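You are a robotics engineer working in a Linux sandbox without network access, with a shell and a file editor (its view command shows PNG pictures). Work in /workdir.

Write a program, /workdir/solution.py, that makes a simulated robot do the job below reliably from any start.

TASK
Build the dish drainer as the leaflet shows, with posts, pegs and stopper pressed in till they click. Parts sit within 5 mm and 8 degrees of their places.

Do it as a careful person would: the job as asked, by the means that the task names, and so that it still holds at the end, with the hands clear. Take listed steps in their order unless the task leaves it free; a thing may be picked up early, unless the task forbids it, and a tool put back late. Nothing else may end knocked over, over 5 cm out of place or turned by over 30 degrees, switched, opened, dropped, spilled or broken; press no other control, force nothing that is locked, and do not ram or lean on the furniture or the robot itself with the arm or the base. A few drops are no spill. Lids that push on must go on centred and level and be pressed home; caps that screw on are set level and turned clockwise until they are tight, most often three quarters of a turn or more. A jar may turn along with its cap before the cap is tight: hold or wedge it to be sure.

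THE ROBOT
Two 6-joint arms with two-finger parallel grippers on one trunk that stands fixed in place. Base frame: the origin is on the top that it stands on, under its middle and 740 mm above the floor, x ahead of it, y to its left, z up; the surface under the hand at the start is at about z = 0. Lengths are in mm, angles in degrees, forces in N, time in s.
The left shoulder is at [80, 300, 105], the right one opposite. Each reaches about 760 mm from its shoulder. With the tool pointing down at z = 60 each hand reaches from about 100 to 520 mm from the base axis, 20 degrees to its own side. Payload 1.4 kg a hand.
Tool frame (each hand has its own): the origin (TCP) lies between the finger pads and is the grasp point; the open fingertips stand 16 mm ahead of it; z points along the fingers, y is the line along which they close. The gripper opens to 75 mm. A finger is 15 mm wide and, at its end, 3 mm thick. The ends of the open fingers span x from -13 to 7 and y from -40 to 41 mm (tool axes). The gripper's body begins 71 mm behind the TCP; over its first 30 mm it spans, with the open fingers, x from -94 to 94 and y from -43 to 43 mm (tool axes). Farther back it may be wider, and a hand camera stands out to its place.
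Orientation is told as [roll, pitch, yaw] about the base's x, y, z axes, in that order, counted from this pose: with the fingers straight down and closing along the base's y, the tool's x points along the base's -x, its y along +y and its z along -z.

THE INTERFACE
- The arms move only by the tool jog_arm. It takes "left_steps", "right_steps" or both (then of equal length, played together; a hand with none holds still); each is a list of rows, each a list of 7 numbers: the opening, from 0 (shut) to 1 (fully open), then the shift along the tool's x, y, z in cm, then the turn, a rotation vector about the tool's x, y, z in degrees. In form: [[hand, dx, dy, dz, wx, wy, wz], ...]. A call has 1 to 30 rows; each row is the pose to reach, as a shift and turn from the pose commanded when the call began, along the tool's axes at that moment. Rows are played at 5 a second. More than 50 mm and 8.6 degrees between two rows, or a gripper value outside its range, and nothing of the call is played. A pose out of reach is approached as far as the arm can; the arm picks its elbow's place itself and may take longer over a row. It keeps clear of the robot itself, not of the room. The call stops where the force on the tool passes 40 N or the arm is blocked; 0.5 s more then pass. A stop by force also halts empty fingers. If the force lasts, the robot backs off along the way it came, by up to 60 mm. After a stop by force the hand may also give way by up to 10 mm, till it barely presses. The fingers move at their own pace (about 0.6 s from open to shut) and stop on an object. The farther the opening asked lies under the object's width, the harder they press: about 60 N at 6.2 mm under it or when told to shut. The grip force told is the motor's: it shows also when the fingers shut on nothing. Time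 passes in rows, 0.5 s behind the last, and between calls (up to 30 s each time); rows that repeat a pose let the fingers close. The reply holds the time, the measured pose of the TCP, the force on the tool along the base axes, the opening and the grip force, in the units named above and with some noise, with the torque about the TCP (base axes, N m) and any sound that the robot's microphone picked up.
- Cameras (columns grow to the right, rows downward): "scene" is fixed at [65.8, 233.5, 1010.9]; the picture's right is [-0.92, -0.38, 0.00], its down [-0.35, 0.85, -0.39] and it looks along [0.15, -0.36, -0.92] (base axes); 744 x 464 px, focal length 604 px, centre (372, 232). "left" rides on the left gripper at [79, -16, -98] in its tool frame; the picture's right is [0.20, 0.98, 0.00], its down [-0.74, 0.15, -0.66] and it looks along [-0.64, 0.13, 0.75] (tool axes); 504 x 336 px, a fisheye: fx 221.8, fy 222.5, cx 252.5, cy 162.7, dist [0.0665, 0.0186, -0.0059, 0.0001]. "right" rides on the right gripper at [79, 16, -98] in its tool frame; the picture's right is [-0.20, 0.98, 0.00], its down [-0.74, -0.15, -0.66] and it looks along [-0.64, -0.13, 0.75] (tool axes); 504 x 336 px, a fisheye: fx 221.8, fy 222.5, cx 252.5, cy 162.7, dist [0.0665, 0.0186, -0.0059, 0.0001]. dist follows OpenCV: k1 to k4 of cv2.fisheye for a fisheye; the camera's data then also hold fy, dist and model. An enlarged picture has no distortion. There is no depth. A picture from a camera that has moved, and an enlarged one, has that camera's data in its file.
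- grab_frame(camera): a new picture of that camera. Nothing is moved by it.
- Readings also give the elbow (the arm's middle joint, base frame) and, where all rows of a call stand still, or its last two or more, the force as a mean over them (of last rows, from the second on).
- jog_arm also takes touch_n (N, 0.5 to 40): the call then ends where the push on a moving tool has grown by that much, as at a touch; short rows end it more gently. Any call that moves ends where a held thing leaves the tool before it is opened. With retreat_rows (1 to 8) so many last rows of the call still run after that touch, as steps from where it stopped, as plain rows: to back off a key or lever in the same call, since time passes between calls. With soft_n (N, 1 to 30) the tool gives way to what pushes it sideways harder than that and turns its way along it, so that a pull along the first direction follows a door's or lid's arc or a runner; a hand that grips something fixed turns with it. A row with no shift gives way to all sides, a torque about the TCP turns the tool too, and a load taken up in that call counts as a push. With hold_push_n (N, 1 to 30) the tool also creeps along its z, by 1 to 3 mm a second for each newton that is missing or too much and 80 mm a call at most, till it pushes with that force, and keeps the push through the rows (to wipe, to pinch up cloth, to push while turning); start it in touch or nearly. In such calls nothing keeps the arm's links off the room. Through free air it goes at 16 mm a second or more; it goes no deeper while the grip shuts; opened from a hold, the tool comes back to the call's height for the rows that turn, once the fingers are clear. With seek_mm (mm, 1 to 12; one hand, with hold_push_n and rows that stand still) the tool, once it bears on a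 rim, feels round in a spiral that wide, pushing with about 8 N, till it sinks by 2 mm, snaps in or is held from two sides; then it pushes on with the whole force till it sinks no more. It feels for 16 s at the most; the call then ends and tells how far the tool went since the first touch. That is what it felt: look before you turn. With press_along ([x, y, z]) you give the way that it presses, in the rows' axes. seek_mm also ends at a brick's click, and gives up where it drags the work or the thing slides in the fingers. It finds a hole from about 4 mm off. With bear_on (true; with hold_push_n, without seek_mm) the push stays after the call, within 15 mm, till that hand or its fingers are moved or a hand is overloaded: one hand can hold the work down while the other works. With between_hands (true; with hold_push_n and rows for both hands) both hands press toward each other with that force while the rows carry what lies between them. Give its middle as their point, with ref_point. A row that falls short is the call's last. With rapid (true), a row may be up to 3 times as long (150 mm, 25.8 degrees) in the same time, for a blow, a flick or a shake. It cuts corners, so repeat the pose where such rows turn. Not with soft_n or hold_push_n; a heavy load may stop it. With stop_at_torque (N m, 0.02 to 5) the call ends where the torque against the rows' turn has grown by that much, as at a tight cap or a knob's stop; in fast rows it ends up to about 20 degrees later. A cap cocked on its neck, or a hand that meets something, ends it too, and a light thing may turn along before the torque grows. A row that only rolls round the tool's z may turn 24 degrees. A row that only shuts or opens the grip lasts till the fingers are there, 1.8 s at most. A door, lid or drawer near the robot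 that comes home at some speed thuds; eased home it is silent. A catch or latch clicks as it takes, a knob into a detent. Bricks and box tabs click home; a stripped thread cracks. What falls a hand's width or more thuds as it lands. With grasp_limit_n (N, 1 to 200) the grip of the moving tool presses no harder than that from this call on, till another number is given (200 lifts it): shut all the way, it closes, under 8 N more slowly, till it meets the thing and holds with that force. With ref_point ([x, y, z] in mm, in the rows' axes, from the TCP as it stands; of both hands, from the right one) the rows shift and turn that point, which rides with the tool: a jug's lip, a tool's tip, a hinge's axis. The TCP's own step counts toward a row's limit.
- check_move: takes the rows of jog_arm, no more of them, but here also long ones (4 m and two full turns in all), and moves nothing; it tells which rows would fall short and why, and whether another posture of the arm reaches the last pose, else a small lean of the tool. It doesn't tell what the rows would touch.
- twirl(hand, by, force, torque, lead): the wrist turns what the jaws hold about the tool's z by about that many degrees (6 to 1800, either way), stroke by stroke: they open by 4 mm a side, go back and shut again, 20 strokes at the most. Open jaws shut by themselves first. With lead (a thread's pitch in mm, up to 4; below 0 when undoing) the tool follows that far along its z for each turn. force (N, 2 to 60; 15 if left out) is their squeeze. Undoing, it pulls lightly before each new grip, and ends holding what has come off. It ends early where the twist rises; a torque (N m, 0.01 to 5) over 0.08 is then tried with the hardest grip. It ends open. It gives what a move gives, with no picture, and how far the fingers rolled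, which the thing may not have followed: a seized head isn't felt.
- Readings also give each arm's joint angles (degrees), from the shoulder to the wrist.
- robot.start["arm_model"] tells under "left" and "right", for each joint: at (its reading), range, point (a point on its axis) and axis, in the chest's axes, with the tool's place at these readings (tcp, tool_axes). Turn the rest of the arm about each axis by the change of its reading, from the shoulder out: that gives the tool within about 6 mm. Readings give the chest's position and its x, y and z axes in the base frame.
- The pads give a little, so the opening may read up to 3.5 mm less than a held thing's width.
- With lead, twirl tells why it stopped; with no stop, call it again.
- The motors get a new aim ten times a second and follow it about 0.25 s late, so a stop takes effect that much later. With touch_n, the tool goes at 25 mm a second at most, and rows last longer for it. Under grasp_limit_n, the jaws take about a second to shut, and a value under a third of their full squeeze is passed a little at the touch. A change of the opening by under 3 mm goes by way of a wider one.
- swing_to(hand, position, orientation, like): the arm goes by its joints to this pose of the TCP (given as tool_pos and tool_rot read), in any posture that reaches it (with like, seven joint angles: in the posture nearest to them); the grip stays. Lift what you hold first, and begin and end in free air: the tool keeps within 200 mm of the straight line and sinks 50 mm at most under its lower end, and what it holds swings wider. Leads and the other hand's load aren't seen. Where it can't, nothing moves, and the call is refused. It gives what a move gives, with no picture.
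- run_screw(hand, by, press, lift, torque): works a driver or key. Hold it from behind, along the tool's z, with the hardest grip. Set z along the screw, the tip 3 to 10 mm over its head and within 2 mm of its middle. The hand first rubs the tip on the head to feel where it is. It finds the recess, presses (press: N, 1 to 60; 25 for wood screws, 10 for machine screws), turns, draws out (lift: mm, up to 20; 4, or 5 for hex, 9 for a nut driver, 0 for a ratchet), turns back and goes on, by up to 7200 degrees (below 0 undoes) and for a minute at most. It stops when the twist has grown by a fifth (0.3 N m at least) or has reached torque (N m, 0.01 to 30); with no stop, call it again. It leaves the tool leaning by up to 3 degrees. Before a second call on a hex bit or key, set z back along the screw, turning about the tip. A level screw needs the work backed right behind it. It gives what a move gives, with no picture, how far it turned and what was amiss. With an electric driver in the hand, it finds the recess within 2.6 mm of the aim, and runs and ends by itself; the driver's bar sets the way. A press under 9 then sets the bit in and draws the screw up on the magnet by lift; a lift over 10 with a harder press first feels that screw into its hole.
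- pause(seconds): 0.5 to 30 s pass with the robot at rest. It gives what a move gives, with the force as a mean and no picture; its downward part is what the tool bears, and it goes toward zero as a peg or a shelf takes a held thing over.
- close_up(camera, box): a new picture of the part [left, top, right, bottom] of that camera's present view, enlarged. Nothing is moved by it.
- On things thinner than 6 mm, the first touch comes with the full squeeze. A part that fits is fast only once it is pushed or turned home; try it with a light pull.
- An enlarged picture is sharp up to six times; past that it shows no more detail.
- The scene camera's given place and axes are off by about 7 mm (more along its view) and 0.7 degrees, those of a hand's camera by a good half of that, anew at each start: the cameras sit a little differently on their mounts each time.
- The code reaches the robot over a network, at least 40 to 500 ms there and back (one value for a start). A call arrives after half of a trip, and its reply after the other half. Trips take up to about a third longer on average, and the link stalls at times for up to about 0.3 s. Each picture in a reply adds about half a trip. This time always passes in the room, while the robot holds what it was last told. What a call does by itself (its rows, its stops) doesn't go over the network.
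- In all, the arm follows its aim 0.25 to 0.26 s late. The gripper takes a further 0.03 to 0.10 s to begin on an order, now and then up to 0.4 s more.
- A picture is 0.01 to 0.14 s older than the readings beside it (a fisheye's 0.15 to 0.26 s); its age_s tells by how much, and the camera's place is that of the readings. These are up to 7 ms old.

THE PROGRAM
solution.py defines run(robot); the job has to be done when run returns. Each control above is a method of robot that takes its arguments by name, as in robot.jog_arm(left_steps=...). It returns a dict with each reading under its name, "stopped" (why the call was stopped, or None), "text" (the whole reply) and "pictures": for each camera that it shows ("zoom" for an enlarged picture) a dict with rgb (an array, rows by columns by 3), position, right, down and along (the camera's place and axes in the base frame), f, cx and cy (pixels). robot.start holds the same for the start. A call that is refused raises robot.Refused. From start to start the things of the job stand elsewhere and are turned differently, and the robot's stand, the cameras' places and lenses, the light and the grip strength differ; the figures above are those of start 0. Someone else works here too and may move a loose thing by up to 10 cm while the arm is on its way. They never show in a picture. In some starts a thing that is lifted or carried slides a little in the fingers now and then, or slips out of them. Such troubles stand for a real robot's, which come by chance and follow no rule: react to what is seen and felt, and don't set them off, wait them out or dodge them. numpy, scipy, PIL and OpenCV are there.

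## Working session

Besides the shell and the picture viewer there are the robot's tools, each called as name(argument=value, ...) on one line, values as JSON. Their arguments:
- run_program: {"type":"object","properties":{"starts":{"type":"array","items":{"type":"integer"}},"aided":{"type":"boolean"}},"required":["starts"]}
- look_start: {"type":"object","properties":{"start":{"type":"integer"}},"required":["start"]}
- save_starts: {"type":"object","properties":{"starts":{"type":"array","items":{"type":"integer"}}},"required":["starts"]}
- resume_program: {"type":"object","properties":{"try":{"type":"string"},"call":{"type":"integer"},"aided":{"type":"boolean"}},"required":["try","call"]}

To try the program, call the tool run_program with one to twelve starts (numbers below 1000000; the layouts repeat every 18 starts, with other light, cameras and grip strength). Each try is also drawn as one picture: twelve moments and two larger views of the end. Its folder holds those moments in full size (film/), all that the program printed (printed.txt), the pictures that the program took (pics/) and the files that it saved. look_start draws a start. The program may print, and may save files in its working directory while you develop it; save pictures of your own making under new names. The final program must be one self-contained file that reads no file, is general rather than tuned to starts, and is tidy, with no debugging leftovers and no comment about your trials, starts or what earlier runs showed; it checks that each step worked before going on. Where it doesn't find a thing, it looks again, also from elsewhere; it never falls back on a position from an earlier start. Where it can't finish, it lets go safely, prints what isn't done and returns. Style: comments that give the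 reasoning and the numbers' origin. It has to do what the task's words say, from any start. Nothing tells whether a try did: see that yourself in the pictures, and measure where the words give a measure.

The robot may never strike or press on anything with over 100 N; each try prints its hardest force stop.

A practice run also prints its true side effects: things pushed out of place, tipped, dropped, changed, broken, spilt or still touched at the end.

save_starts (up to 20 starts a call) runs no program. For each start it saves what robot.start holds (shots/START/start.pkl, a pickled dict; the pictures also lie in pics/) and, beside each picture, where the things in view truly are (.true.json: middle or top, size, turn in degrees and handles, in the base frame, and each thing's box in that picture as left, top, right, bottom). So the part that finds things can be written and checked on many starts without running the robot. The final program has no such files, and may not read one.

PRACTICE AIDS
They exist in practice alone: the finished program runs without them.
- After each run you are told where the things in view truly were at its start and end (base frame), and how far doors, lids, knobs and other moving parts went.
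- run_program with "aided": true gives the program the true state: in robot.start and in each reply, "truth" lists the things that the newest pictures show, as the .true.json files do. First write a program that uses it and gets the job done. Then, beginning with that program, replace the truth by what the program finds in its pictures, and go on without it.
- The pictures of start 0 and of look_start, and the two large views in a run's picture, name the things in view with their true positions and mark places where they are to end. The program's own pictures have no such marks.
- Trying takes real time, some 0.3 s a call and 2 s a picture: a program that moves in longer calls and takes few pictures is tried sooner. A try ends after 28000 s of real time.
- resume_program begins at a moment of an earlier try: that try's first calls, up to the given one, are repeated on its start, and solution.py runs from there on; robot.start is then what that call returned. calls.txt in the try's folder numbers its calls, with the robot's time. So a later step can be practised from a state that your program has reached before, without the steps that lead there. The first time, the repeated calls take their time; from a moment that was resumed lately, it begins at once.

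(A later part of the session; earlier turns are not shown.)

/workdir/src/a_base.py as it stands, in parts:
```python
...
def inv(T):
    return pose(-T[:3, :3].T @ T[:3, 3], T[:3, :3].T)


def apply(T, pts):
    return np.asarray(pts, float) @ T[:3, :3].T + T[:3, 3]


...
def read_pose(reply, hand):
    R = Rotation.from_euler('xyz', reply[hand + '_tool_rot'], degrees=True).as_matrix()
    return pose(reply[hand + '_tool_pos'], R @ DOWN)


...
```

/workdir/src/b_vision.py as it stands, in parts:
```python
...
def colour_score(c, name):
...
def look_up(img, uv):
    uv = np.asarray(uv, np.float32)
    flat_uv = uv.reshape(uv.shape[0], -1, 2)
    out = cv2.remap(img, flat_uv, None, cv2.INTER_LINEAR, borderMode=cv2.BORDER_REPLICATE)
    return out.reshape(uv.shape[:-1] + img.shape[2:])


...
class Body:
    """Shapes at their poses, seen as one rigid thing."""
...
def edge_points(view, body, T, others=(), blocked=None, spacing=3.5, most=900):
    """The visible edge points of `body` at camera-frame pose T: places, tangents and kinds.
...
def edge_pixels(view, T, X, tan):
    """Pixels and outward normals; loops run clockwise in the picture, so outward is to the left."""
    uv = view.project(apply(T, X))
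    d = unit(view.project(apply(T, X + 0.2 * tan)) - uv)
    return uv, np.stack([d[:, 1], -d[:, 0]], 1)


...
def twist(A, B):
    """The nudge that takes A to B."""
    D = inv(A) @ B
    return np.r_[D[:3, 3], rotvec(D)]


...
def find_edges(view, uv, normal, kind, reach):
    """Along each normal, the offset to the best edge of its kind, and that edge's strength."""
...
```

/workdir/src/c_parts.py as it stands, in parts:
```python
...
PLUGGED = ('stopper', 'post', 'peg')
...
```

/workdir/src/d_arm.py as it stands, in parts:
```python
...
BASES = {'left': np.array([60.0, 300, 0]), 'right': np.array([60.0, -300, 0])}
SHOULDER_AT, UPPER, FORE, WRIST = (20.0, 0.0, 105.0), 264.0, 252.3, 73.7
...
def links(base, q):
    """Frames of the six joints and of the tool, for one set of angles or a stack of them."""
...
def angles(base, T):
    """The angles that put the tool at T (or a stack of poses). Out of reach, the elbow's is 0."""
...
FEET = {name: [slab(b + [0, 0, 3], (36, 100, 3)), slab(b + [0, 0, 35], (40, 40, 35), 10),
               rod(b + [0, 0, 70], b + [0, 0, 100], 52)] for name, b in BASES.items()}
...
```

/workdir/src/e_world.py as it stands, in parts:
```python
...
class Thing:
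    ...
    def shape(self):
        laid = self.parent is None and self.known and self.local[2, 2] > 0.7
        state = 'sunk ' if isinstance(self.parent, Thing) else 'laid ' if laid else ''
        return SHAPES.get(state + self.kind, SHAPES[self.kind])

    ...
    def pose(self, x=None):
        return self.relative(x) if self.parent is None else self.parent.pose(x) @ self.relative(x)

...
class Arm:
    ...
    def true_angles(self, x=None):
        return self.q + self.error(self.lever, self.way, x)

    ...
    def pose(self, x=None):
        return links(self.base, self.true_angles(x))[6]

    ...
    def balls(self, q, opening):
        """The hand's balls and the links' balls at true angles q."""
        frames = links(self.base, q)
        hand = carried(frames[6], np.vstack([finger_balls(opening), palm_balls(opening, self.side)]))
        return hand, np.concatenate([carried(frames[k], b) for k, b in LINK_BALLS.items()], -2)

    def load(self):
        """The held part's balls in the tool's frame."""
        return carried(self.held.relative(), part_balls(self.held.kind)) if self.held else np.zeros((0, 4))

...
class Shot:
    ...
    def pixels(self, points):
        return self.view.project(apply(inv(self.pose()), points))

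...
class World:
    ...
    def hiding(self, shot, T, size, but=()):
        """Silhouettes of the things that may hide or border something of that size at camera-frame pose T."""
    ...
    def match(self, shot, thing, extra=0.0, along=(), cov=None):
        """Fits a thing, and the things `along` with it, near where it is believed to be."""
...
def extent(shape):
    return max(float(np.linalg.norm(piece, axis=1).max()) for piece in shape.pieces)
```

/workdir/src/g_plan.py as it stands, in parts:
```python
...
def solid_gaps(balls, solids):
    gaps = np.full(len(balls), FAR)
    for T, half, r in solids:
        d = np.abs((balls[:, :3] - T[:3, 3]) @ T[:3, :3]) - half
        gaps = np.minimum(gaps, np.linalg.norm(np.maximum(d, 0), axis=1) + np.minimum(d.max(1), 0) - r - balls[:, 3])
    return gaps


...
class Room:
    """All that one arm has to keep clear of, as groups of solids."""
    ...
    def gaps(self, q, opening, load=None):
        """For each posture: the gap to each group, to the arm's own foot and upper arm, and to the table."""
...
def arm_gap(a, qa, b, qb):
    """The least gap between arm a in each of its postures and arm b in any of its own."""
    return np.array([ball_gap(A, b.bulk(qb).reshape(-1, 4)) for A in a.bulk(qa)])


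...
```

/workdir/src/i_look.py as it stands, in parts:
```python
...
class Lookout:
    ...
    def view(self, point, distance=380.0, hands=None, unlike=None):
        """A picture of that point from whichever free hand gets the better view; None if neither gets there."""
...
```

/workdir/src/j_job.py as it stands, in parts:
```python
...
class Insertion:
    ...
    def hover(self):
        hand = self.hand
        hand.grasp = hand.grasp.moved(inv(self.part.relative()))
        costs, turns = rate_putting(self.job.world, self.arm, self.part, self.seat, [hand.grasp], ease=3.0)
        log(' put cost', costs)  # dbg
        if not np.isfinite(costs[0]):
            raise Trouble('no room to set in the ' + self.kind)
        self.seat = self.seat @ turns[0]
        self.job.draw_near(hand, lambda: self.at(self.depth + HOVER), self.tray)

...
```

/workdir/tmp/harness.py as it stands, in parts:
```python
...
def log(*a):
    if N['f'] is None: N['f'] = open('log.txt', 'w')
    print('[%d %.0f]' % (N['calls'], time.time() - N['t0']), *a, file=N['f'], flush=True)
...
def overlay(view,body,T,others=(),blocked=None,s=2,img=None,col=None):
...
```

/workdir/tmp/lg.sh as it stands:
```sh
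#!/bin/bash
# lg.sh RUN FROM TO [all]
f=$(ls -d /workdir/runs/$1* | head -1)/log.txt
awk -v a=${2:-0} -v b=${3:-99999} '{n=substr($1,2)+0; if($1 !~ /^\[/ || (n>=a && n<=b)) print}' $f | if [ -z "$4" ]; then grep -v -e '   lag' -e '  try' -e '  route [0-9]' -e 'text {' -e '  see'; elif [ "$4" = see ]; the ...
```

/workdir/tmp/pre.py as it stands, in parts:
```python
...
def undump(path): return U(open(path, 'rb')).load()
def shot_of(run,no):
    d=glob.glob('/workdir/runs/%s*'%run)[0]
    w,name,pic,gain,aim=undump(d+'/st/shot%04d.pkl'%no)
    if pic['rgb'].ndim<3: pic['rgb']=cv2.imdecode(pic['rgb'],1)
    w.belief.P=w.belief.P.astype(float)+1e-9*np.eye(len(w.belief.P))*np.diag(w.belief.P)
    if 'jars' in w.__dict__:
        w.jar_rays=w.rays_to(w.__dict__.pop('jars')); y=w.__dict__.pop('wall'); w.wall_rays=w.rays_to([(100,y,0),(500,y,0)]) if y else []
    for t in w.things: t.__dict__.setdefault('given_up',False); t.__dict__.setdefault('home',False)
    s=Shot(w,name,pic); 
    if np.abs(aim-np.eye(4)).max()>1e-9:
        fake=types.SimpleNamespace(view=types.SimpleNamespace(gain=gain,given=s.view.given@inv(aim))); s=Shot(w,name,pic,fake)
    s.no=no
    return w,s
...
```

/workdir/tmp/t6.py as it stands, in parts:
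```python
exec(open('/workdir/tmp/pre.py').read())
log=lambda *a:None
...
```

View /workdir/tmp/a.png

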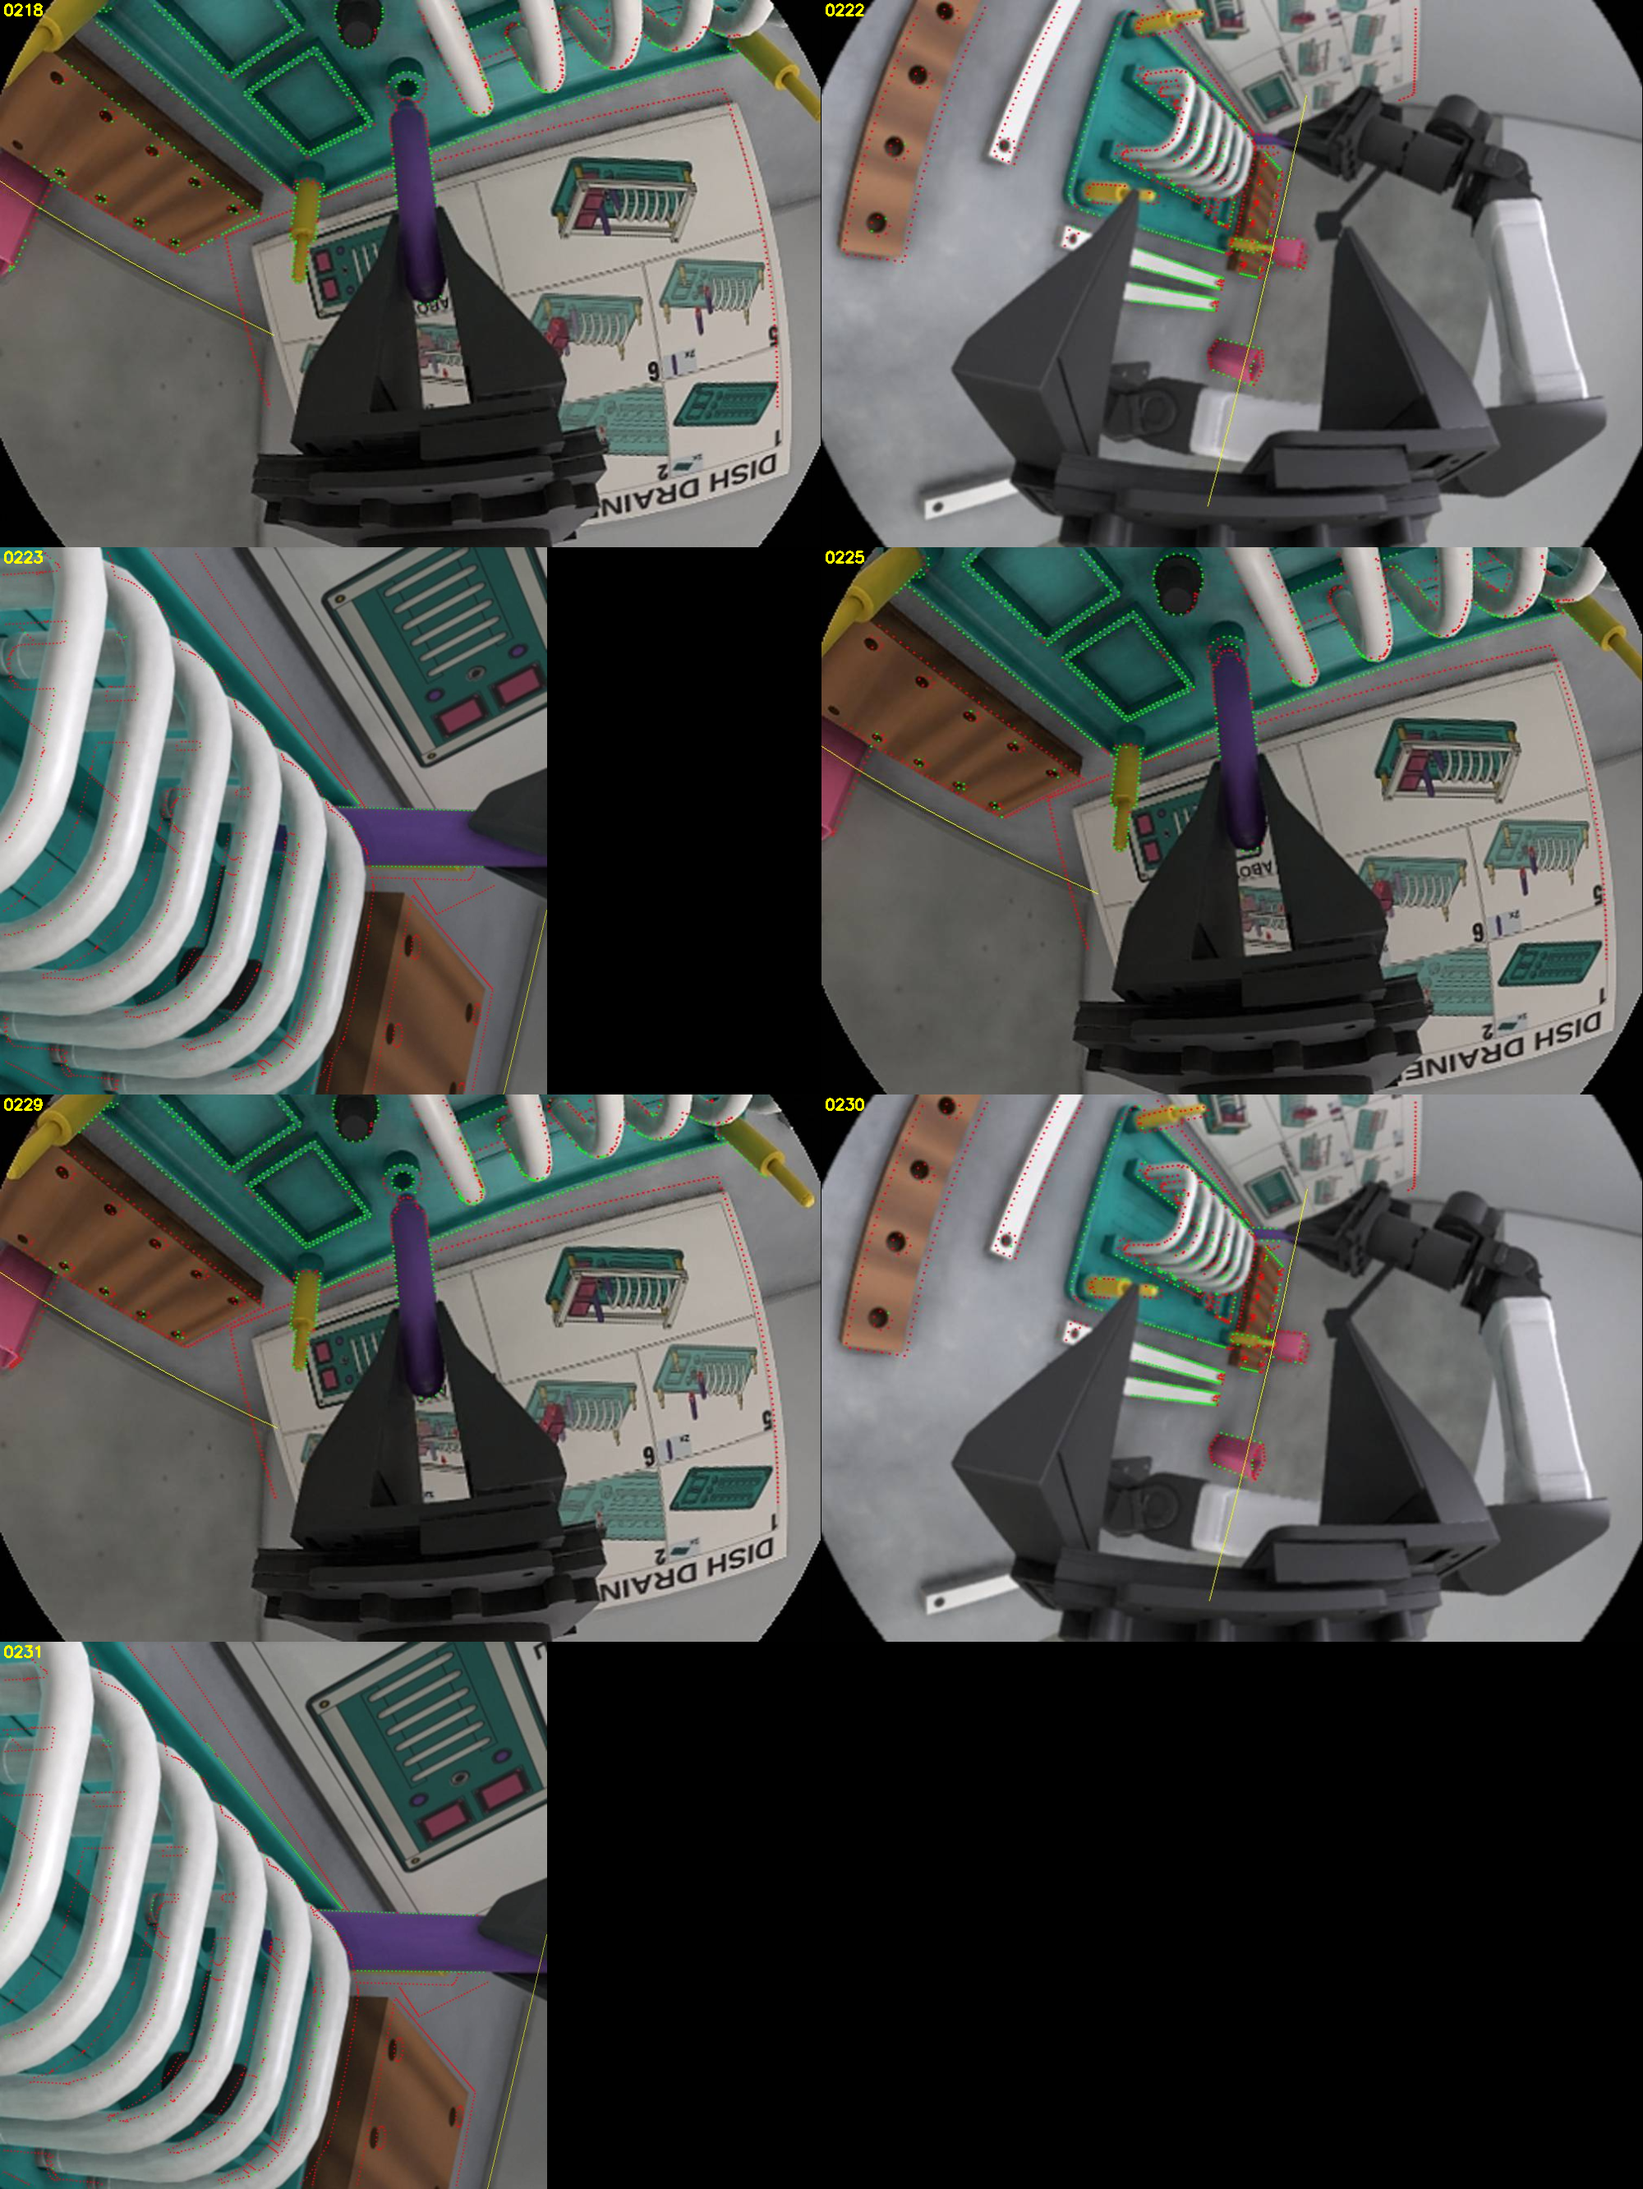

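```bash
cd /workdir && cat > tmp/u1.py <<'E'
exec(open('/workdir/tmp/pre.py').read())
np.set_printoptions(precision=2,suppress=True,linewidth=200)
ims=[]
for run,no in (('022_start21',218),('022_start21',229),('022_start28',257),('021_start30',231),('022_start21',270)):
    w,s=shot_of(run,no)
    part=s.arm.held
    fit=w.match(s,part)
    T=fit.T
    X,tan,kind=edge_points(s.view,Body(part.shape),T,w.hiding(s,T,extent(part.shape),[part]),s.blocked)
    uv,n=edge_pixels(s.view,T,X,tan); off,p=find_edges(s.view,uv,n,kind,2)
    print(run,no,fit.share,fit.count,s.view.gain)
    if no in(218,257):
      for k in np.argsort(X[:,2])[:40:2]:
        ci=look_up(s.view.img,(uv[k]-2*n[k])[None,None])[0,0]; co=look_up(s.view.img,(uv[k]+2*n[k])[None,None])[0,0]
        print(X[k],'off %.2f pow %.3f'%(off[k],p[k]),ci,co,colour_score(ci,'purple'),colour_score(co,'purple'))
    c=np.round(s.pixels(part.pose()[:3,3])).astype(int)
    im=overlay(s.view,Body(part.shape),T,w.hiding(s,T,extent(part.shape),[part]),s.blocked,6)
    ims.append((np.clip((im[max(c[1]-30,0)*6:(max(c[1]-30,0)+110)*6,(c[0]-30)*6:(c[0]+30)*6]/255.)**0.7,0,1)*255).astype(np.uint8))
cv2.imwrite('/workdir/tmp/a.png',np.hstack(ims)[...,::-1])
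E
python3 tmp/u1.py
```

```text
022_start21 218 0.4716981132075472 25 [147.02 142.64 136.71]
[-3.54  1.35  0.  ] off 2.00 pow 0.000 [0.2  0.33 0.48] [0.1 0.3 0.3] 0.0 0.0
[-4.21 -2.68  1.9 ] off 2.00 pow 0.000 [0.23 0.33 0.5 ] [0.2  0.53 0.54] 0.0 0.0
[-1.74  4.67  1.9 ] off 2.00 pow 0.000 [0.24 0.4  0.55] [0.31 0.78 0.79] 0.0 0.0
[0.   5.   3.23] off 2.00 pow 0.000 [0.31 0.45 0.6 ] [0.43 0.79 0.83] 0.0 0.0
[-2.21  8.17 14.  ] off 2.00 pow 0.000 [0.32 0.4  0.6 ] [0.4  0.81 0.83] 0.0 0.0
[-4.91  6.91 14.  ] off 2.00 pow 0.000 [0.32 0.37 0.59] [0.41 0.78 0.8 ] 0.0 0.0
[-7.57 -3.78 14.  ] off 2.00 pow 0.000 [0.3  0.31 0.55] [0.34 0.65 0.69] 0.0 0.0
[-1.65 -8.31 15.27] off 2.00 pow 0.000 [0.28 0.3  0.52] [0.34 0.75 0.76] 0.0 0.0
[-1.64 -8.26 18.28] off 2.00 pow 0.000 [0.28 0.31 0.52] [0.34 0.75 0.76] 0.0 0.0
[-1.63 -8.21 21.28] off 2.00 pow 0.000 [0.3  0.31 0.54] [0.33 0.75 0.77] 0.0 0.0
[-1.62 -8.16 24.28] off 2.00 pow 0.000 [0.31 0.32 0.54] [0.33 0.77 0.78] 0.0 0.0
[-1.61 -8.11 27.29] off -0.27 pow 0.011 [0.32 0.32 0.54] [0.34 0.78 0.8 ] 0.0 0.0
[-1.6  -8.06 30.29] off -0.30 pow 0.032 [0.32 0.31 0.54] [0.33 0.75 0.78] 0.0 0.0
[-1.59 -8.   33.29] off -0.05 pow 0.001 [0.33 0.31 0.55] [0.3  0.68 0.71] 0.041692846 0.0
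[-1.58 -7.95 36.3 ] off -0.18 pow 0.015 [0.34 0.31 0.55] [0.19 0.54 0.55] 0.19116957 0.0
[-1.57 -7.9  39.3 ] off -0.28 pow 0.048 [0.35 0.31 0.55] [0.12 0.45 0.45] 0.3241011 0.0
[-1.56 -7.85 42.31] off -0.38 pow 0.083 [0.35 0.31 0.55] [0.21 0.52 0.52] 0.41505048 0.0
[-1.55 -7.8  45.31] off -0.02 pow 0.255 [0.37 0.3  0.54] [0.65 0.74 0.78] 0.91961306 0.0
[-1.54 -7.75 48.31] off -0.03 pow 0.232 [0.38 0.31 0.55] [0.71 0.74 0.78] 1.0 0.0
[-1.53 -7.69 51.32] off -0.37 pow 0.307 [0.36 0.29 0.54] [0.73 0.74 0.79] 0.89125127 0.0
022_start21 229 0.5192307692307693 27 [143.4  139.2  133.49]
022_start28 257 0.6590909090909091 29 [186.97 193.53 187.4 ]
[-3.25  1.95  0.  ] off -2.00 pow 0.000 [0.34 0.47 0.51] [0.04 0.26 0.25] 0.0 0.0
[-1.79  4.66  1.9 ] off -2.00 pow 0.000 [0.51 0.64 0.68] [0.21 0.58 0.58] 0.0 0.0
[-0.   -8.34 23.09] off -0.40 pow 0.077 [0.38 0.36 0.64] [0.27 0.72 0.73] 0.0 0.0
[-0.   -8.25 28.17] off -0.47 pow 0.097 [0.42 0.36 0.67] [0.25 0.66 0.68] 0.53961194 0.0
[-1.6   8.05 30.75] off -0.51 pow 0.027 [0.6  0.55 0.74] [0.96 0.96 0.99] 0.12842299 0.0
[-1.59  8.   33.29] off -0.14 pow 0.287 [0.44 0.36 0.64] [0.93 0.92 0.94] 1.0 0.0
[-1.58  7.96 35.84] off -0.46 pow 0.366 [0.43 0.34 0.63] [0.82 0.83 0.82] 1.0 0.0
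[-1.57  7.92 38.38] off -0.42 pow 0.100 [0.46 0.38 0.68] [0.37 0.4  0.41] 0.98679924 0.0
[-1.57  7.87 40.92] off -0.38 pow 0.205 [0.46 0.37 0.68] [0.76 0.77 0.75] 1.0 0.0
[-1.56  7.83 43.46] off -0.40 pow 0.162 [0.5  0.4  0.71] [0.7  0.75 0.74] 1.0 0.0
[-1.55  7.79 46.  ] off -0.11 pow 0.127 [0.51 0.42 0.74] [0.24 0.47 0.46] 0.82443 0.0
[-1.54  7.74 48.54] off 0.20 pow 0.165 [0.53 0.43 0.77] [0.23 0.47 0.46] 0.95156014 0.0
[-1.53  7.7  51.08] off -0.17 pow 0.122 [0.52 0.44 0.75] [0.24 0.48 0.47] 0.83528703 0.0
[-1.52  7.65 53.62] off 0.27 pow 0.065 [0.54 0.45 0.77] [0.23 0.49 0.48] 0.8929826 0.0
[-1.51  7.61 56.17] off -0.10 pow 0.160 [0.56 0.46 0.8 ] [0.24 0.48 0.47] 0.9042051 0.0
[-1.51  7.57 58.71] off 0.35 pow 0.243 [0.55 0.44 0.79] [0.29 0.33 0.34] 1.0 0.0
[-1.5   7.52 61.25] off -0.11 pow 0.153 [0.54 0.44 0.76] [0.26 0.41 0.41] 1.0 0.0
[-1.49  7.48 63.79] off 0.26 pow 0.078 [0.51 0.41 0.73] [0.23 0.47 0.46] 1.0 0.0
[-1.48  7.44 66.33] off -0.35 pow 0.117 [0.49 0.4  0.71] [0.23 0.44 0.44] 1.0 0.0
[ -0.    -5.04 103.84] off 2.00 pow 0.000 [0.22 0.22 0.22] [1.   0.99 0.97] 0.0 0.0
021_start30 231 0.782608695652174 36 [164.57 162.41 152.52]
022_start21 270 0.6382978723404256 30 [125.38 121.45 116.32]
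```

View /workdir/tmp/a.png

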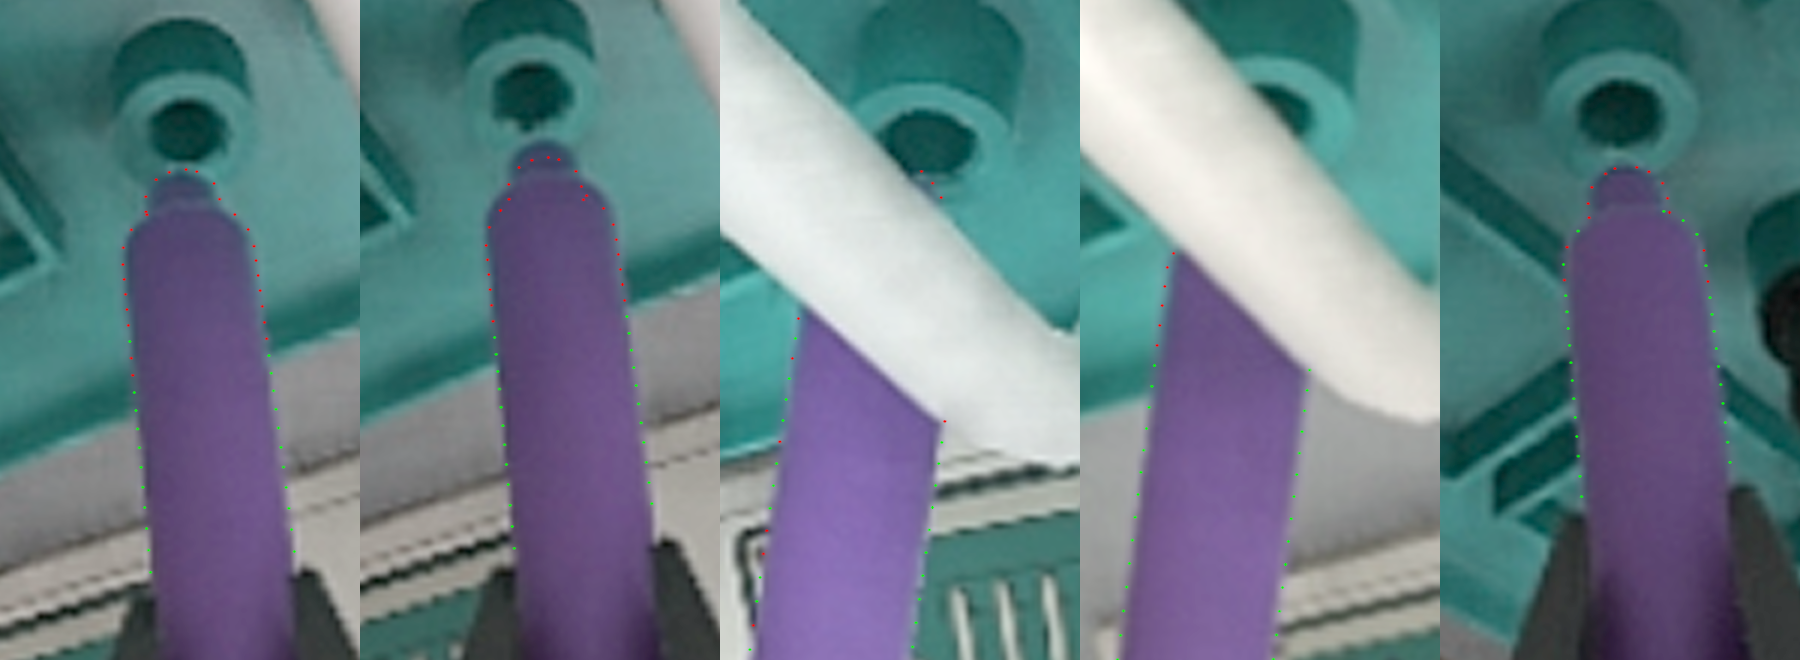

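```bash
cd /workdir && cat > tmp/u2.py <<'E'
# held-part overlays at hover: u2.py kind runs...
exec(open('/workdir/tmp/pre.py').read())
import re
np.set_printoptions(precision=2,suppress=True,linewidth=200)
kind=sys.argv[1]; ims=[]
for run in sys.argv[2:]:
    d=glob.glob('/workdir/runs/%s*'%run)[0]; L=open(d+'/log.txt').read().split('\n'); arm=False
    for l in L:
        if 'put cost' in l: arm=True
        m=re.match(r'\[(\d+) \d+\]   see (left|right) (%s) '%kind,l)
        if m and arm:
            w,s=shot_of(run,int(m[1]))
            if not s.arm.held or s.arm.held.kind!=kind: continue
            arm=False; part=s.arm.held; before=inv(s.pose())@part.pose(); fit=w.match(s,part); T=fit.T
            print(run,m[1],'%.2f'%fit.share,fit.count,twist(before,T)*[1,1,1,57,57,57])
            im=overlay(s.view,Body(part.shape),T,w.hiding(s,T,extent(part.shape),[part]),s.blocked,3)
            c=np.round(s.pixels(apply(part.pose(),(0,0,20)))).astype(int); hw=45 if kind in PLUGGED else 75
            im=np.pad(im,((300,300),(300,300),(0,0)))[(c[1]-50+100)*3:(c[1]+70+100)*3,(c[0]-hw+100)*3:(c[0]+hw+100)*3].copy()
            cv2.putText(im,run[-2:]+':'+m[1],(3,15),0,0.5,(255,255,0),1); ims.append(im)
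        if 'MARK done' in l: arm=False
n=1900//ims[0].shape[1]
while len(ims)%n: ims.append(ims[0]*0)
cv2.imwrite('/workdir/tmp/a.png',np.vstack([np.hstack(ims[i:i+n]) for i in range(0,len(ims),n)])[...,::-1])
E
python3 tmp/u2.py cup 020 021 022_start21 022_start28; python3 - <<'E'
import pickle,numpy as np
np.set_printoptions(precision=1,suppress=True,linewidth=200)
rec=pickle.load(open('/workdir/runs/022_start28/rec.pkl','rb'))
for n,k,a,r,dt in rec:
    if 402<=n<=421 and 'left_joint angles' in r: print(n,k,r['left_joint angles'],r['left_tool_pos'],r['left_tool_rot'],r['left_elbow'],r['right_tool_pos'])
E
```

```text
020 306 0.70 95 [ 2.6   0.25  1.03 -0.49 -1.81  0.04]
020 324 0.56 75 [ 1.04  2.46 -1.57  1.69  1.23  1.  ]
021 272 0.54 61 [-0.93  0.08  0.83  0.17  1.03 -0.05]
021 289 0.86 83 [ 0.57 -0.49  1.02 -0.46 -0.34 -0.06]
022_start21 285 0.64 62 [-1.62 -0.32  0.56 -0.33  0.7  -0.24]
022_start21 316 0.62 83 [-1.4  -2.53 -0.08 -1.74  1.05 -0.68]
022_start28 310 0.87 114 [ 1.97 -1.04  1.57  0.31 -1.64  0.61]
022_start28 327 0.59 61 [-1.76  2.56 -0.25  1.88  0.85  0.41]
402 jog_arm [-89.3, -9.1, 0.0, 103.2, 79.8, 92.3, -0.6] [55.6, 508.9, 164.7] [2.4, -6.1, 88.6] [58.7, 277.2, 367.1] [319.5, -225.0, 128.1]
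405 jog_arm [10.1, -39.1, 0.0, 150.5, 32.8, 99.1, 9.4] [268.7, 282.4, 57.1] [2.2, -36.8, 1.5] [-83.2, 324.3, 308.7] [319.9, -225.1, 129.0]
406 swing_to [10.0, -39.2, 0.0, 150.5, 32.8, 99.1, 9.4] [268.6, 282.9, 57.0] [2.2, -36.8, 1.6] [-85.4, 322.7, 310.4] [319.9, -225.1, 129.1]
407 swing_to [9.9, -39.2, 0.0, 150.5, 32.8, 99.1, 9.4] [268.6, 283.1, 57.0] [2.2, -36.8, 1.7] [-85.4, 322.7, 310.4] [319.9, -225.1, 129.1]
408 jog_arm [9.9, -39.2, 0.0, 150.5, 32.8, 99.1, 9.4] [268.6, 283.1, 57.0] [2.2, -36.8, 1.7] [-85.4, 322.7, 310.4] [319.9, -225.1, 129.2]
409 jog_arm [10.1, -40.1, 0.0, 150.1, 33.7, 99.1, 9.4] [267.6, 282.5, 60.7] [2.1, -37.2, 1.6] [-87.1, 326.3, 306.7] [319.9, -225.1, 129.2]
410 swing_to [10.2, -39.9, 0.0, 150.1, 33.8, 99.1, 9.4] [266.8, 282.2, 59.7] [2.2, -36.9, 1.4] [-83.5, 327.7, 306.4] [319.9, -225.1, 129.3]
411 jog_arm [10.7, -68.3, 0.0, 150.2, 33.7, 99.7, 9.8] [265.9, 282.1, 153.6] [-10.7, -64.2, 11.9] [-161.9, 340.2, 202.5] [319.9, -225.1, 129.3]
412 swing_to [10.5, -68.2, 0.0, 150.2, 33.9, 99.8, 9.8] [265.9, 283.2, 153.2] [-10.5, -64.1, 11.9] [-157.9, 341.0, 202.7] [319.9, -225.1, 129.4]
413 swing_to [10.5, -68.2, 0.0, 150.2, 33.9, 99.7, 9.8] [265.9, 283.3, 153.2] [-10.5, -64.1, 12.0] [-157.9, 341.0, 202.7] [319.9, -225.1, 129.4]
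414 jog_arm [10.5, -68.2, 0.0, 150.2, 33.9, 99.8, 9.8] [265.9, 283.2, 153.2] [-10.5, -64.1, 12.0] [-157.9, 341.0, 202.7] [319.9, -225.1, 129.4]
415 jog_arm [10.1, -77.0, 0.0, 150.2, 33.8, 99.7, 9.8] [256.7, 286.0, 181.5] [-21.6, -72.0, 22.7] [-173.7, 344.0, 166.4] [319.9, -225.1, 129.4]
416 swing_to [10.1, -76.9, 0.0, 150.1, 33.8, 99.7, 9.8] [256.8, 286.0, 181.6] [-21.6, -72.0, 22.7] [-174.5, 344.4, 165.0] [320.0, -225.1, 129.4]
417 jog_arm [10.1, -76.9, 0.0, 150.1, 33.8, 99.7, 9.8] [256.8, 286.0, 181.7] [-21.6, -72.0, 22.7] [-174.5, 344.4, 165.0] [320.0, -225.2, 129.4]
418 jog_arm [10.1, -76.9, 0.0, 150.1, 33.8, 99.7, 9.8] [256.8, 286.0, 181.9] [-21.6, -72.0, 22.7] [-174.5, 344.4, 165.0] [306.6, -224.1, 161.5]
419 jog_arm [10.1, -76.9, 0.0, 150.1, 33.8, 99.7, 9.8] [256.7, 286.0, 182.0] [-21.6, -72.0, 22.7] [-174.5, 344.4, 165.0] [299.1, -226.0, 188.9]
421 jog_arm [12.1, -45.6, 0.0, 160.4, 22.2, 102.1, 9.2] [270.7, 283.1, 37.7] [3.4, -44.3, 0.5] [-106.6, 332.9, 290.1] [298.8, -225.8, 189.8]
```

View /workdir/tmp/a.png

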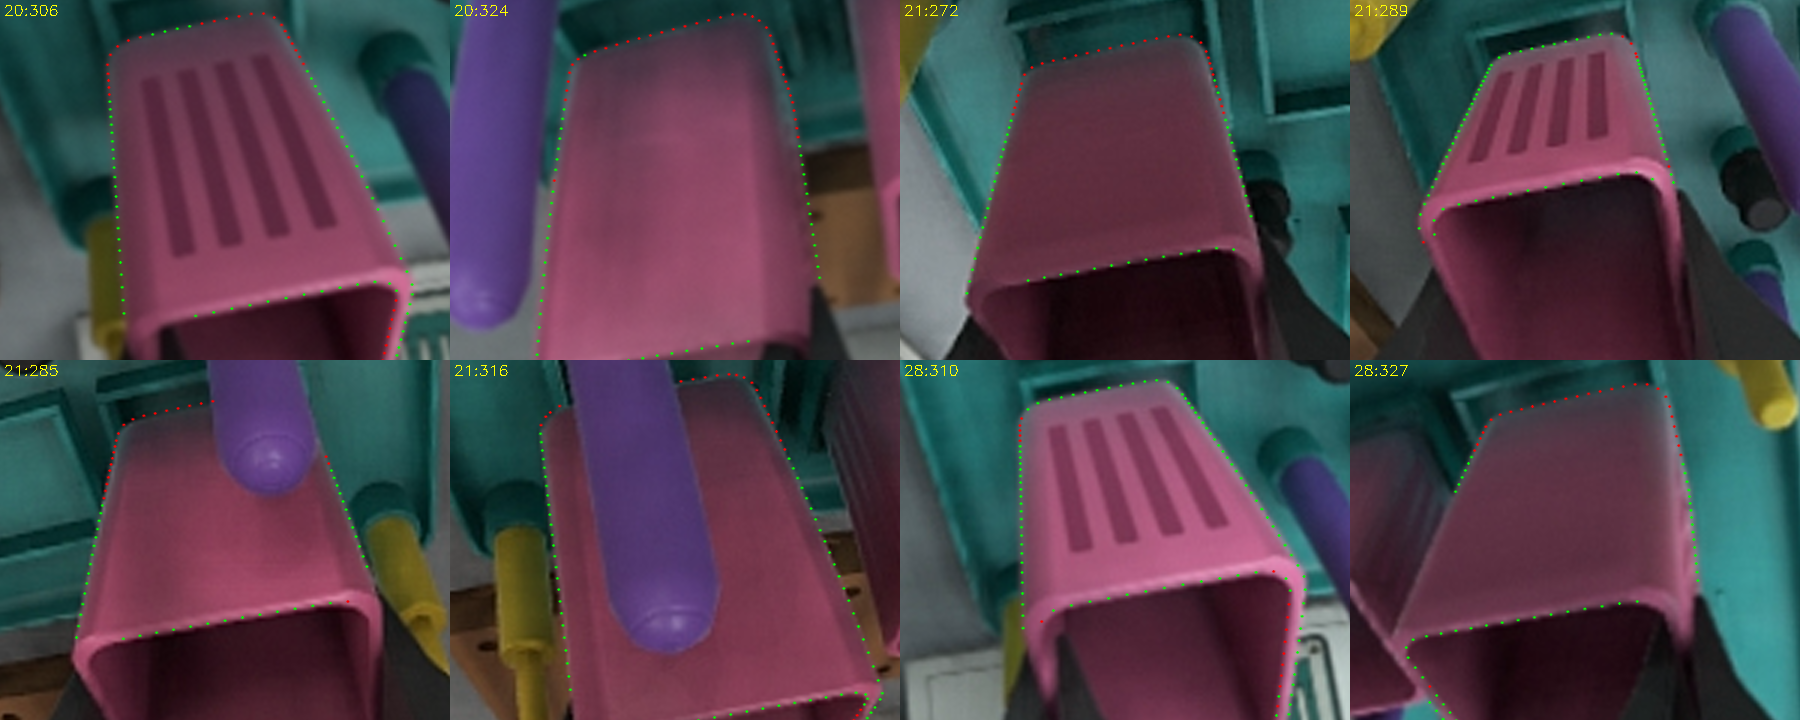

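```bash
cd /workdir && cat > tmp/u3.py <<'E'
exec(open('/workdir/tmp/pre.py').read())
np.set_printoptions(precision=1,suppress=True,linewidth=200)
job=undump('/workdir/runs/022_start28/st/job0406.pkl'); w=job.world; arm=w.arms['left']
rec=pickle.load(open('/workdir/runs/022_start28/rec.pkl','rb'))
room=Room(w,arm)
for n,k,a,r,dt in rec:
    if n in (405,409,411,415,421,423,425):
        q=angles(arm.base,read_pose(r,'left')); print(n,np.degrees(q),room.gaps(q[None],26)[0][-3:])
        hand,limbs=arm.balls(q,26); fr=links(arm.base,q); up=(hand[:,:3]-fr[1][:3,3])@fr[1][:3,:3]; u=up.copy(); u[:,2]-=np.clip(u[:,2],0,UPPER)
        g=np.linalg.norm(u,axis=1)-hand[:,3]-42; i=g.argmin(); print('   ',up[i],hand[i,3],g[i])
# smallest self gaps that were allowed, in all runs
for d in sorted(glob.glob('/workdir/runs/02[0-9]*')):
    rec=pickle.load(open(d+'/rec.pkl','rb')); out=[]
    for n,k,a,r,dt in rec:
        for nm in BASES:
            if k=='jog_arm' and nm+'_steps' in a:
                A=w.arms[nm]; q=angles(A.base,read_pose(r,nm)); hand,limbs=A.balls(q,26); fr=links(A.base,q); up=(hand[:,:3]-fr[1][:3,3])@fr[1][:3,:3]; u=up.copy(); u[:,2]-=np.clip(u[:,2],0,UPPER)
                g=np.linalg.norm(u,axis=1)-hand[:,3]-42; f=solid_gaps(hand,FEET[nm]).min()
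                out.append((round(g.min(),1),round(f,1),n,np.round(up[g.argmin()]).tolist(),'reach' in r['text']))
    print(d,sorted(out)[:4],sorted(out,key=lambda o:o[1])[:2])
E
python3 tmp/u3.py
```

```text
405 [-10.1 -39.1 136.8  46.4  -9.1  -9.4] [15.   8.1 40. ]
    [ 41.4 -26.  -55.6] 24.0 8.059528695898607
409 [-10.1 -40.  136.4  47.3  -9.1  -9.4] [13.8  6.4 40. ]
    [ 41.3 -26.1 -53.4] 24.0 6.360501959167834
411 [-10.7 -68.2 136.5  47.4  -9.7  -9.8] [15.7  6.2 40. ]
    [ 40.7 -26.1 -53.6] 24.0 6.197450813243208
415 [-10.2 -76.9 136.5  47.4  -9.9  -9.8] [15.6  6.3 40. ]
    [ 40.9 -26.  -53.7] 24.0 6.336759484362389
421 [-12.3 -45.6 146.7  35.9 -12.2  -9.3] [15.7 22.7 23.6]
    [  8.5 -22.1 -85.5] 24.0 22.70550484272536
423 [ -9.7 -34.8 148.5  23.9 -10.6  -8. ] [36.2 40.   0.7]
    [  27.3  -21.3 -109.3] 24.0 48.678605702422544
425 [ -9.4 -37.7 144.2  30.7 -10.6  -7.8] [33.5 36.9 23.4]
    [ 36.  -20.8 -94.1] 24.0 36.902068246441544
/workdir/runs/020_start25 [(np.float64(8.3), np.float64(15.6), 380, [58.0, -30.0, -20.0], False), (np.float64(8.3), np.float64(15.6), 381, [58.0, -30.0, -20.0], False), (np.float64(8.8), np.float64(17.8), 382, [62.0, -30.0, -3.0], False), (np.float64(14.8), np.float64(24.4), 378, [70.0, -26.0, 2.0], False)] [(np.float64(8.3), np.float64(15.6), 380, [58.0, -30.0, -20.0], False), (np.float64(8.3), np.float64(15.6), 381, [58.0, -30.0, -20.0], False)]
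/workdir/runs/021_start30 [(np.float64(12.3), np.float64(34.6), 285, [72.0, -30.0, 52.0], False), (np.float64(12.3), np.float64(34.8), 286, [73.0, -29.0, 53.0], False), (np.float64(19.5), np.float64(40.0), 287, [81.0, -29.0, 72.0], False), (np.float64(20.2), np.float64(28.1), 185, [79.0, 35.0, 10.0], False)] [(np.float64(20.2), np.float64(28.1), 185, [79.0, 35.0, 10.0], False), (np.float64(24.9), np.float64(34.0), 182, [76.0, 32.0, -38.0], False)]
/workdir/runs/022_start21 [(np.float64(12.4), np.float64(14.8), 393, [38.0, 66.0, -17.0], False), (np.float64(12.5), np.float64(14.8), 392, [38.0, 67.0, -17.0], False), (np.float64(14.9), np.float64(18.2), 394, [48.0, 65.0, 1.0], False), (np.float64(17.3), np.float64(19.9), 390, [47.0, 69.0, 7.0], False)] [(np.float64(12.5), np.float64(14.8), 392, [38.0, 67.0, -17.0], False), (np.float64(12.4), np.float64(14.8), 393, [38.0, 66.0, -17.0], False)]
/workdir/runs/022_start23 [(np.float64(33.5), np.float64(40.0), 18, [98.0, -17.0, -3.0], False), (np.float64(39.2), np.float64(40.0), 19, [91.0, -44.0, -29.0], False), (np.float64(43.6), np.float64(40.0), 21, [99.0, -40.0, -26.0], False), (np.float64(43.6), np.float64(40.0), 31, [98.0, -40.0, -27.0], False)] [(np.float64(98.3), np.float64(40.0), 1, [163.0, -18.0, 209.0], False), (np.float64(97.4), np.float64(40.0), 2, [162.0, 18.0, 210.0], False)]
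/workdir/runs/022_start28 [(np.float64(6.0), np.float64(15.5), 414, [41.0, -26.0, -53.0], False), (np.float64(6.2), np.float64(15.7), 411, [41.0, -26.0, -54.0], True), (np.float64(6.3), np.float64(15.6), 415, [41.0, -26.0, -54.0], False), (np.float64(6.4), np.float64(13.8), 409, [41.0, -26.0, -53.0], True)] [(np.float64(6.4), np.float64(13.8), 409, [41.0, -26.0, -53.0], True), (np.float64(8.0), np.float64(14.9), 408, [41.0, -26.0, -56.0], False)]
```

```bash
cd /workdir && cat > tmp/u4.py <<'E'
exec(open('/workdir/tmp/pre.py').read())
np.set_printoptions(precision=1,suppress=True,linewidth=220)
job=undump('/workdir/runs/022_start28/st/job0211.pkl'); w=job.world; L,R=w.arms['left'],w.arms['right']
print(np.degrees(L.q),np.degrees(R.q),L.pose()[:3,3],R.pose()[:3,3],w.wall)
q = np.radians([[h, shoulder, elbow, 92, 0, 0] for h in range(-90, 91, 10) for shoulder, elbow in ((-24, 106), (-10, 90))])
g=Room(w,R,other_arm=False).gaps(q,75); ag=arm_gap(R,q,L,L.true_angles()[None])
for a,b,c in zip(q,g,ag): print(np.degrees(a[:3]),links(R.base,a)[6][:3,3],b.min(),b.argmin(),c)
E
python3 tmp/u4.py; tmp/lg.sh 022_start28 190 203 all | grep -e route -e PLAN -e near
```

```text
[-64.2  41.9  44.1  59.4  -4.5  -3.2] [90.3 -8.7 88.9 93.2 -0.6 -1. ] [ 306.1 -193.9   94.5] [ 59.6 -86.4 165.3] [array([ 109.8, -443.1,    0. ]), array([ 513.2, -445.4,    0. ])]
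[-90. -24. 106.] [  60.  -443.8  138. ] -130.05110333353574 30 131.69198633091955
[-90. -10.  90.] [  60.  -512.5  165. ] -136.25491454221083 30 167.76178240440254
[-80. -24. 106.] [  85.  -441.6  138. ] -133.964676951289 30 145.59530437134032
[-80. -10.  90.] [  96.9 -509.2  165. ] -135.86718046813468 30 166.9126909505088
[-70. -24. 106.] [ 109.2 -435.1  138. ] -122.89360288943263 30 160.3889898633351
[-70. -10.  90.] [ 132.7 -499.6  165. ] -124.8270068521327 30 166.01827373365992
[-60. -24. 106.] [ 131.9 -424.5  138. ] -104.86227171768674 30 164.65736190272548
[-60. -10.  90.] [ 166.2 -484.   165. ] -135.38399544169516 30 165.10533268918994
[-50. -24. 106.] [ 152.4 -410.2  138. ] -82.92575208599226 30 147.2151739628774
[-50. -10.  90.] [ 196.6 -462.7  165. ] -128.07183995742952 30 163.74414734605628
[-40. -24. 106.] [ 170.2 -392.4  138. ] -64.8731774682683 30 121.0490730927431
[-40. -10.  90.] [ 222.7 -436.6  165. ] -106.59685791003727 30 144.0914054119851
[-30. -24. 106.] [ 184.5 -371.9  138. ] -41.207761201137316 30 95.56751895620923
[-30. -10.  90.] [ 244.  -406.2  165. ] -73.56208696790736 30 113.61453815198288
[-20. -24. 106.] [ 195.1 -349.2  138. ] -12.648564982597861 30 67.45618410653871
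[-20. -10.  90.] [ 259.6 -372.7  165. ] -34.65046625802445 30 78.73403111046079
[-10. -24. 106.] [ 201.6 -325.   138. ] 13.767875741861744 33 36.69520650595611
[-10. -10.  90.] [ 269.2 -336.9  165. ] 8.955694314572 30 45.22769407137079
[  0. -24. 106.] [ 203.8 -300.   138. ] 13.767875741861744 33 3.6580718377454744
[  0. -10.  90.] [ 272.5 -300.   165. ] 40.0 0 14.749490889385335
[ 10. -24. 106.] [ 201.6 -275.   138. ] 13.767875741861744 33 -7.227090854325123
[ 10. -10.  90.] [ 269.2 -263.1  165. ] 40.0 0 -23.376263812201543
[ 20. -24. 106.] [ 195.1 -250.8  138. ] 13.767875741861744 33 -35.47619995085731
[ 20. -10.  90.] [ 259.6 -227.3  165. ] 40.0 0 -47.52536766075164
[ 30. -24. 106.] [ 184.5 -228.1  138. ] 13.767875741861701 33 -37.26791762183649
[ 30. -10.  90.] [ 244.  -193.8  165. ] 40.0 0 -49.30324534914023
[ 40. -24. 106.] [ 170.2 -207.6  138. ] 13.767875741861758 33 -35.522143030365754
[ 40. -10.  90.] [ 222.7 -163.4  165. ] 40.0 0 -47.752952213498425
[ 50. -24. 106.] [ 152.4 -189.8  138. ] 13.767875741861715 33 -34.22035839933415
[ 50. -10.  90.] [ 196.6 -137.3  165. ] 40.0 0 -52.65629595020369
[ 60. -24. 106.] [ 131.9 -175.5  138. ] 9.933490748798135 30 -8.236573703133516
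[ 60. -10.  90.] [ 166.2 -116.   165. ] 40.0 0 -61.448575162942795
[ 70. -24. 106.] [ 109.2 -164.9  138. ] 3.575581822057103 30 19.371964344444805
[ 70. -10.  90.] [ 132.7 -100.4  165. ] 40.0 0 -29.196706122146217
[ 80. -24. 106.] [  85.  -158.4  138. ] -0.2823391647399376 30 52.297783796894805
[ 80. -10.  90.] [ 96.9 -90.8 165. ] 40.0 0 11.375173412788499
[ 90. -24. 106.] [  60.  -156.2  138. ] -1.5230512346114438 30 87.12468840125749
[ 90. -10.  90.] [ 60.  -87.5 165. ] 12.954389598927811 23 48.58861475140705
[192 678] PLAN post left 1.7 [ 0.  0. 44.] [ 0.57  0.   -0.82] [411.81 199.99   7.27] [ 0. -0.  1.] 
[192 678]  near 2.2 18.9
[192 678]   route 3 0.0 18.3 [40.   18.88]
[198 699]  near 3.5 14.0
[198 699]   route 3 0.0 16.0 [15.99 33.27]
[199 708]   route 3 0.0 10.8 [10.77 14.  ]
```

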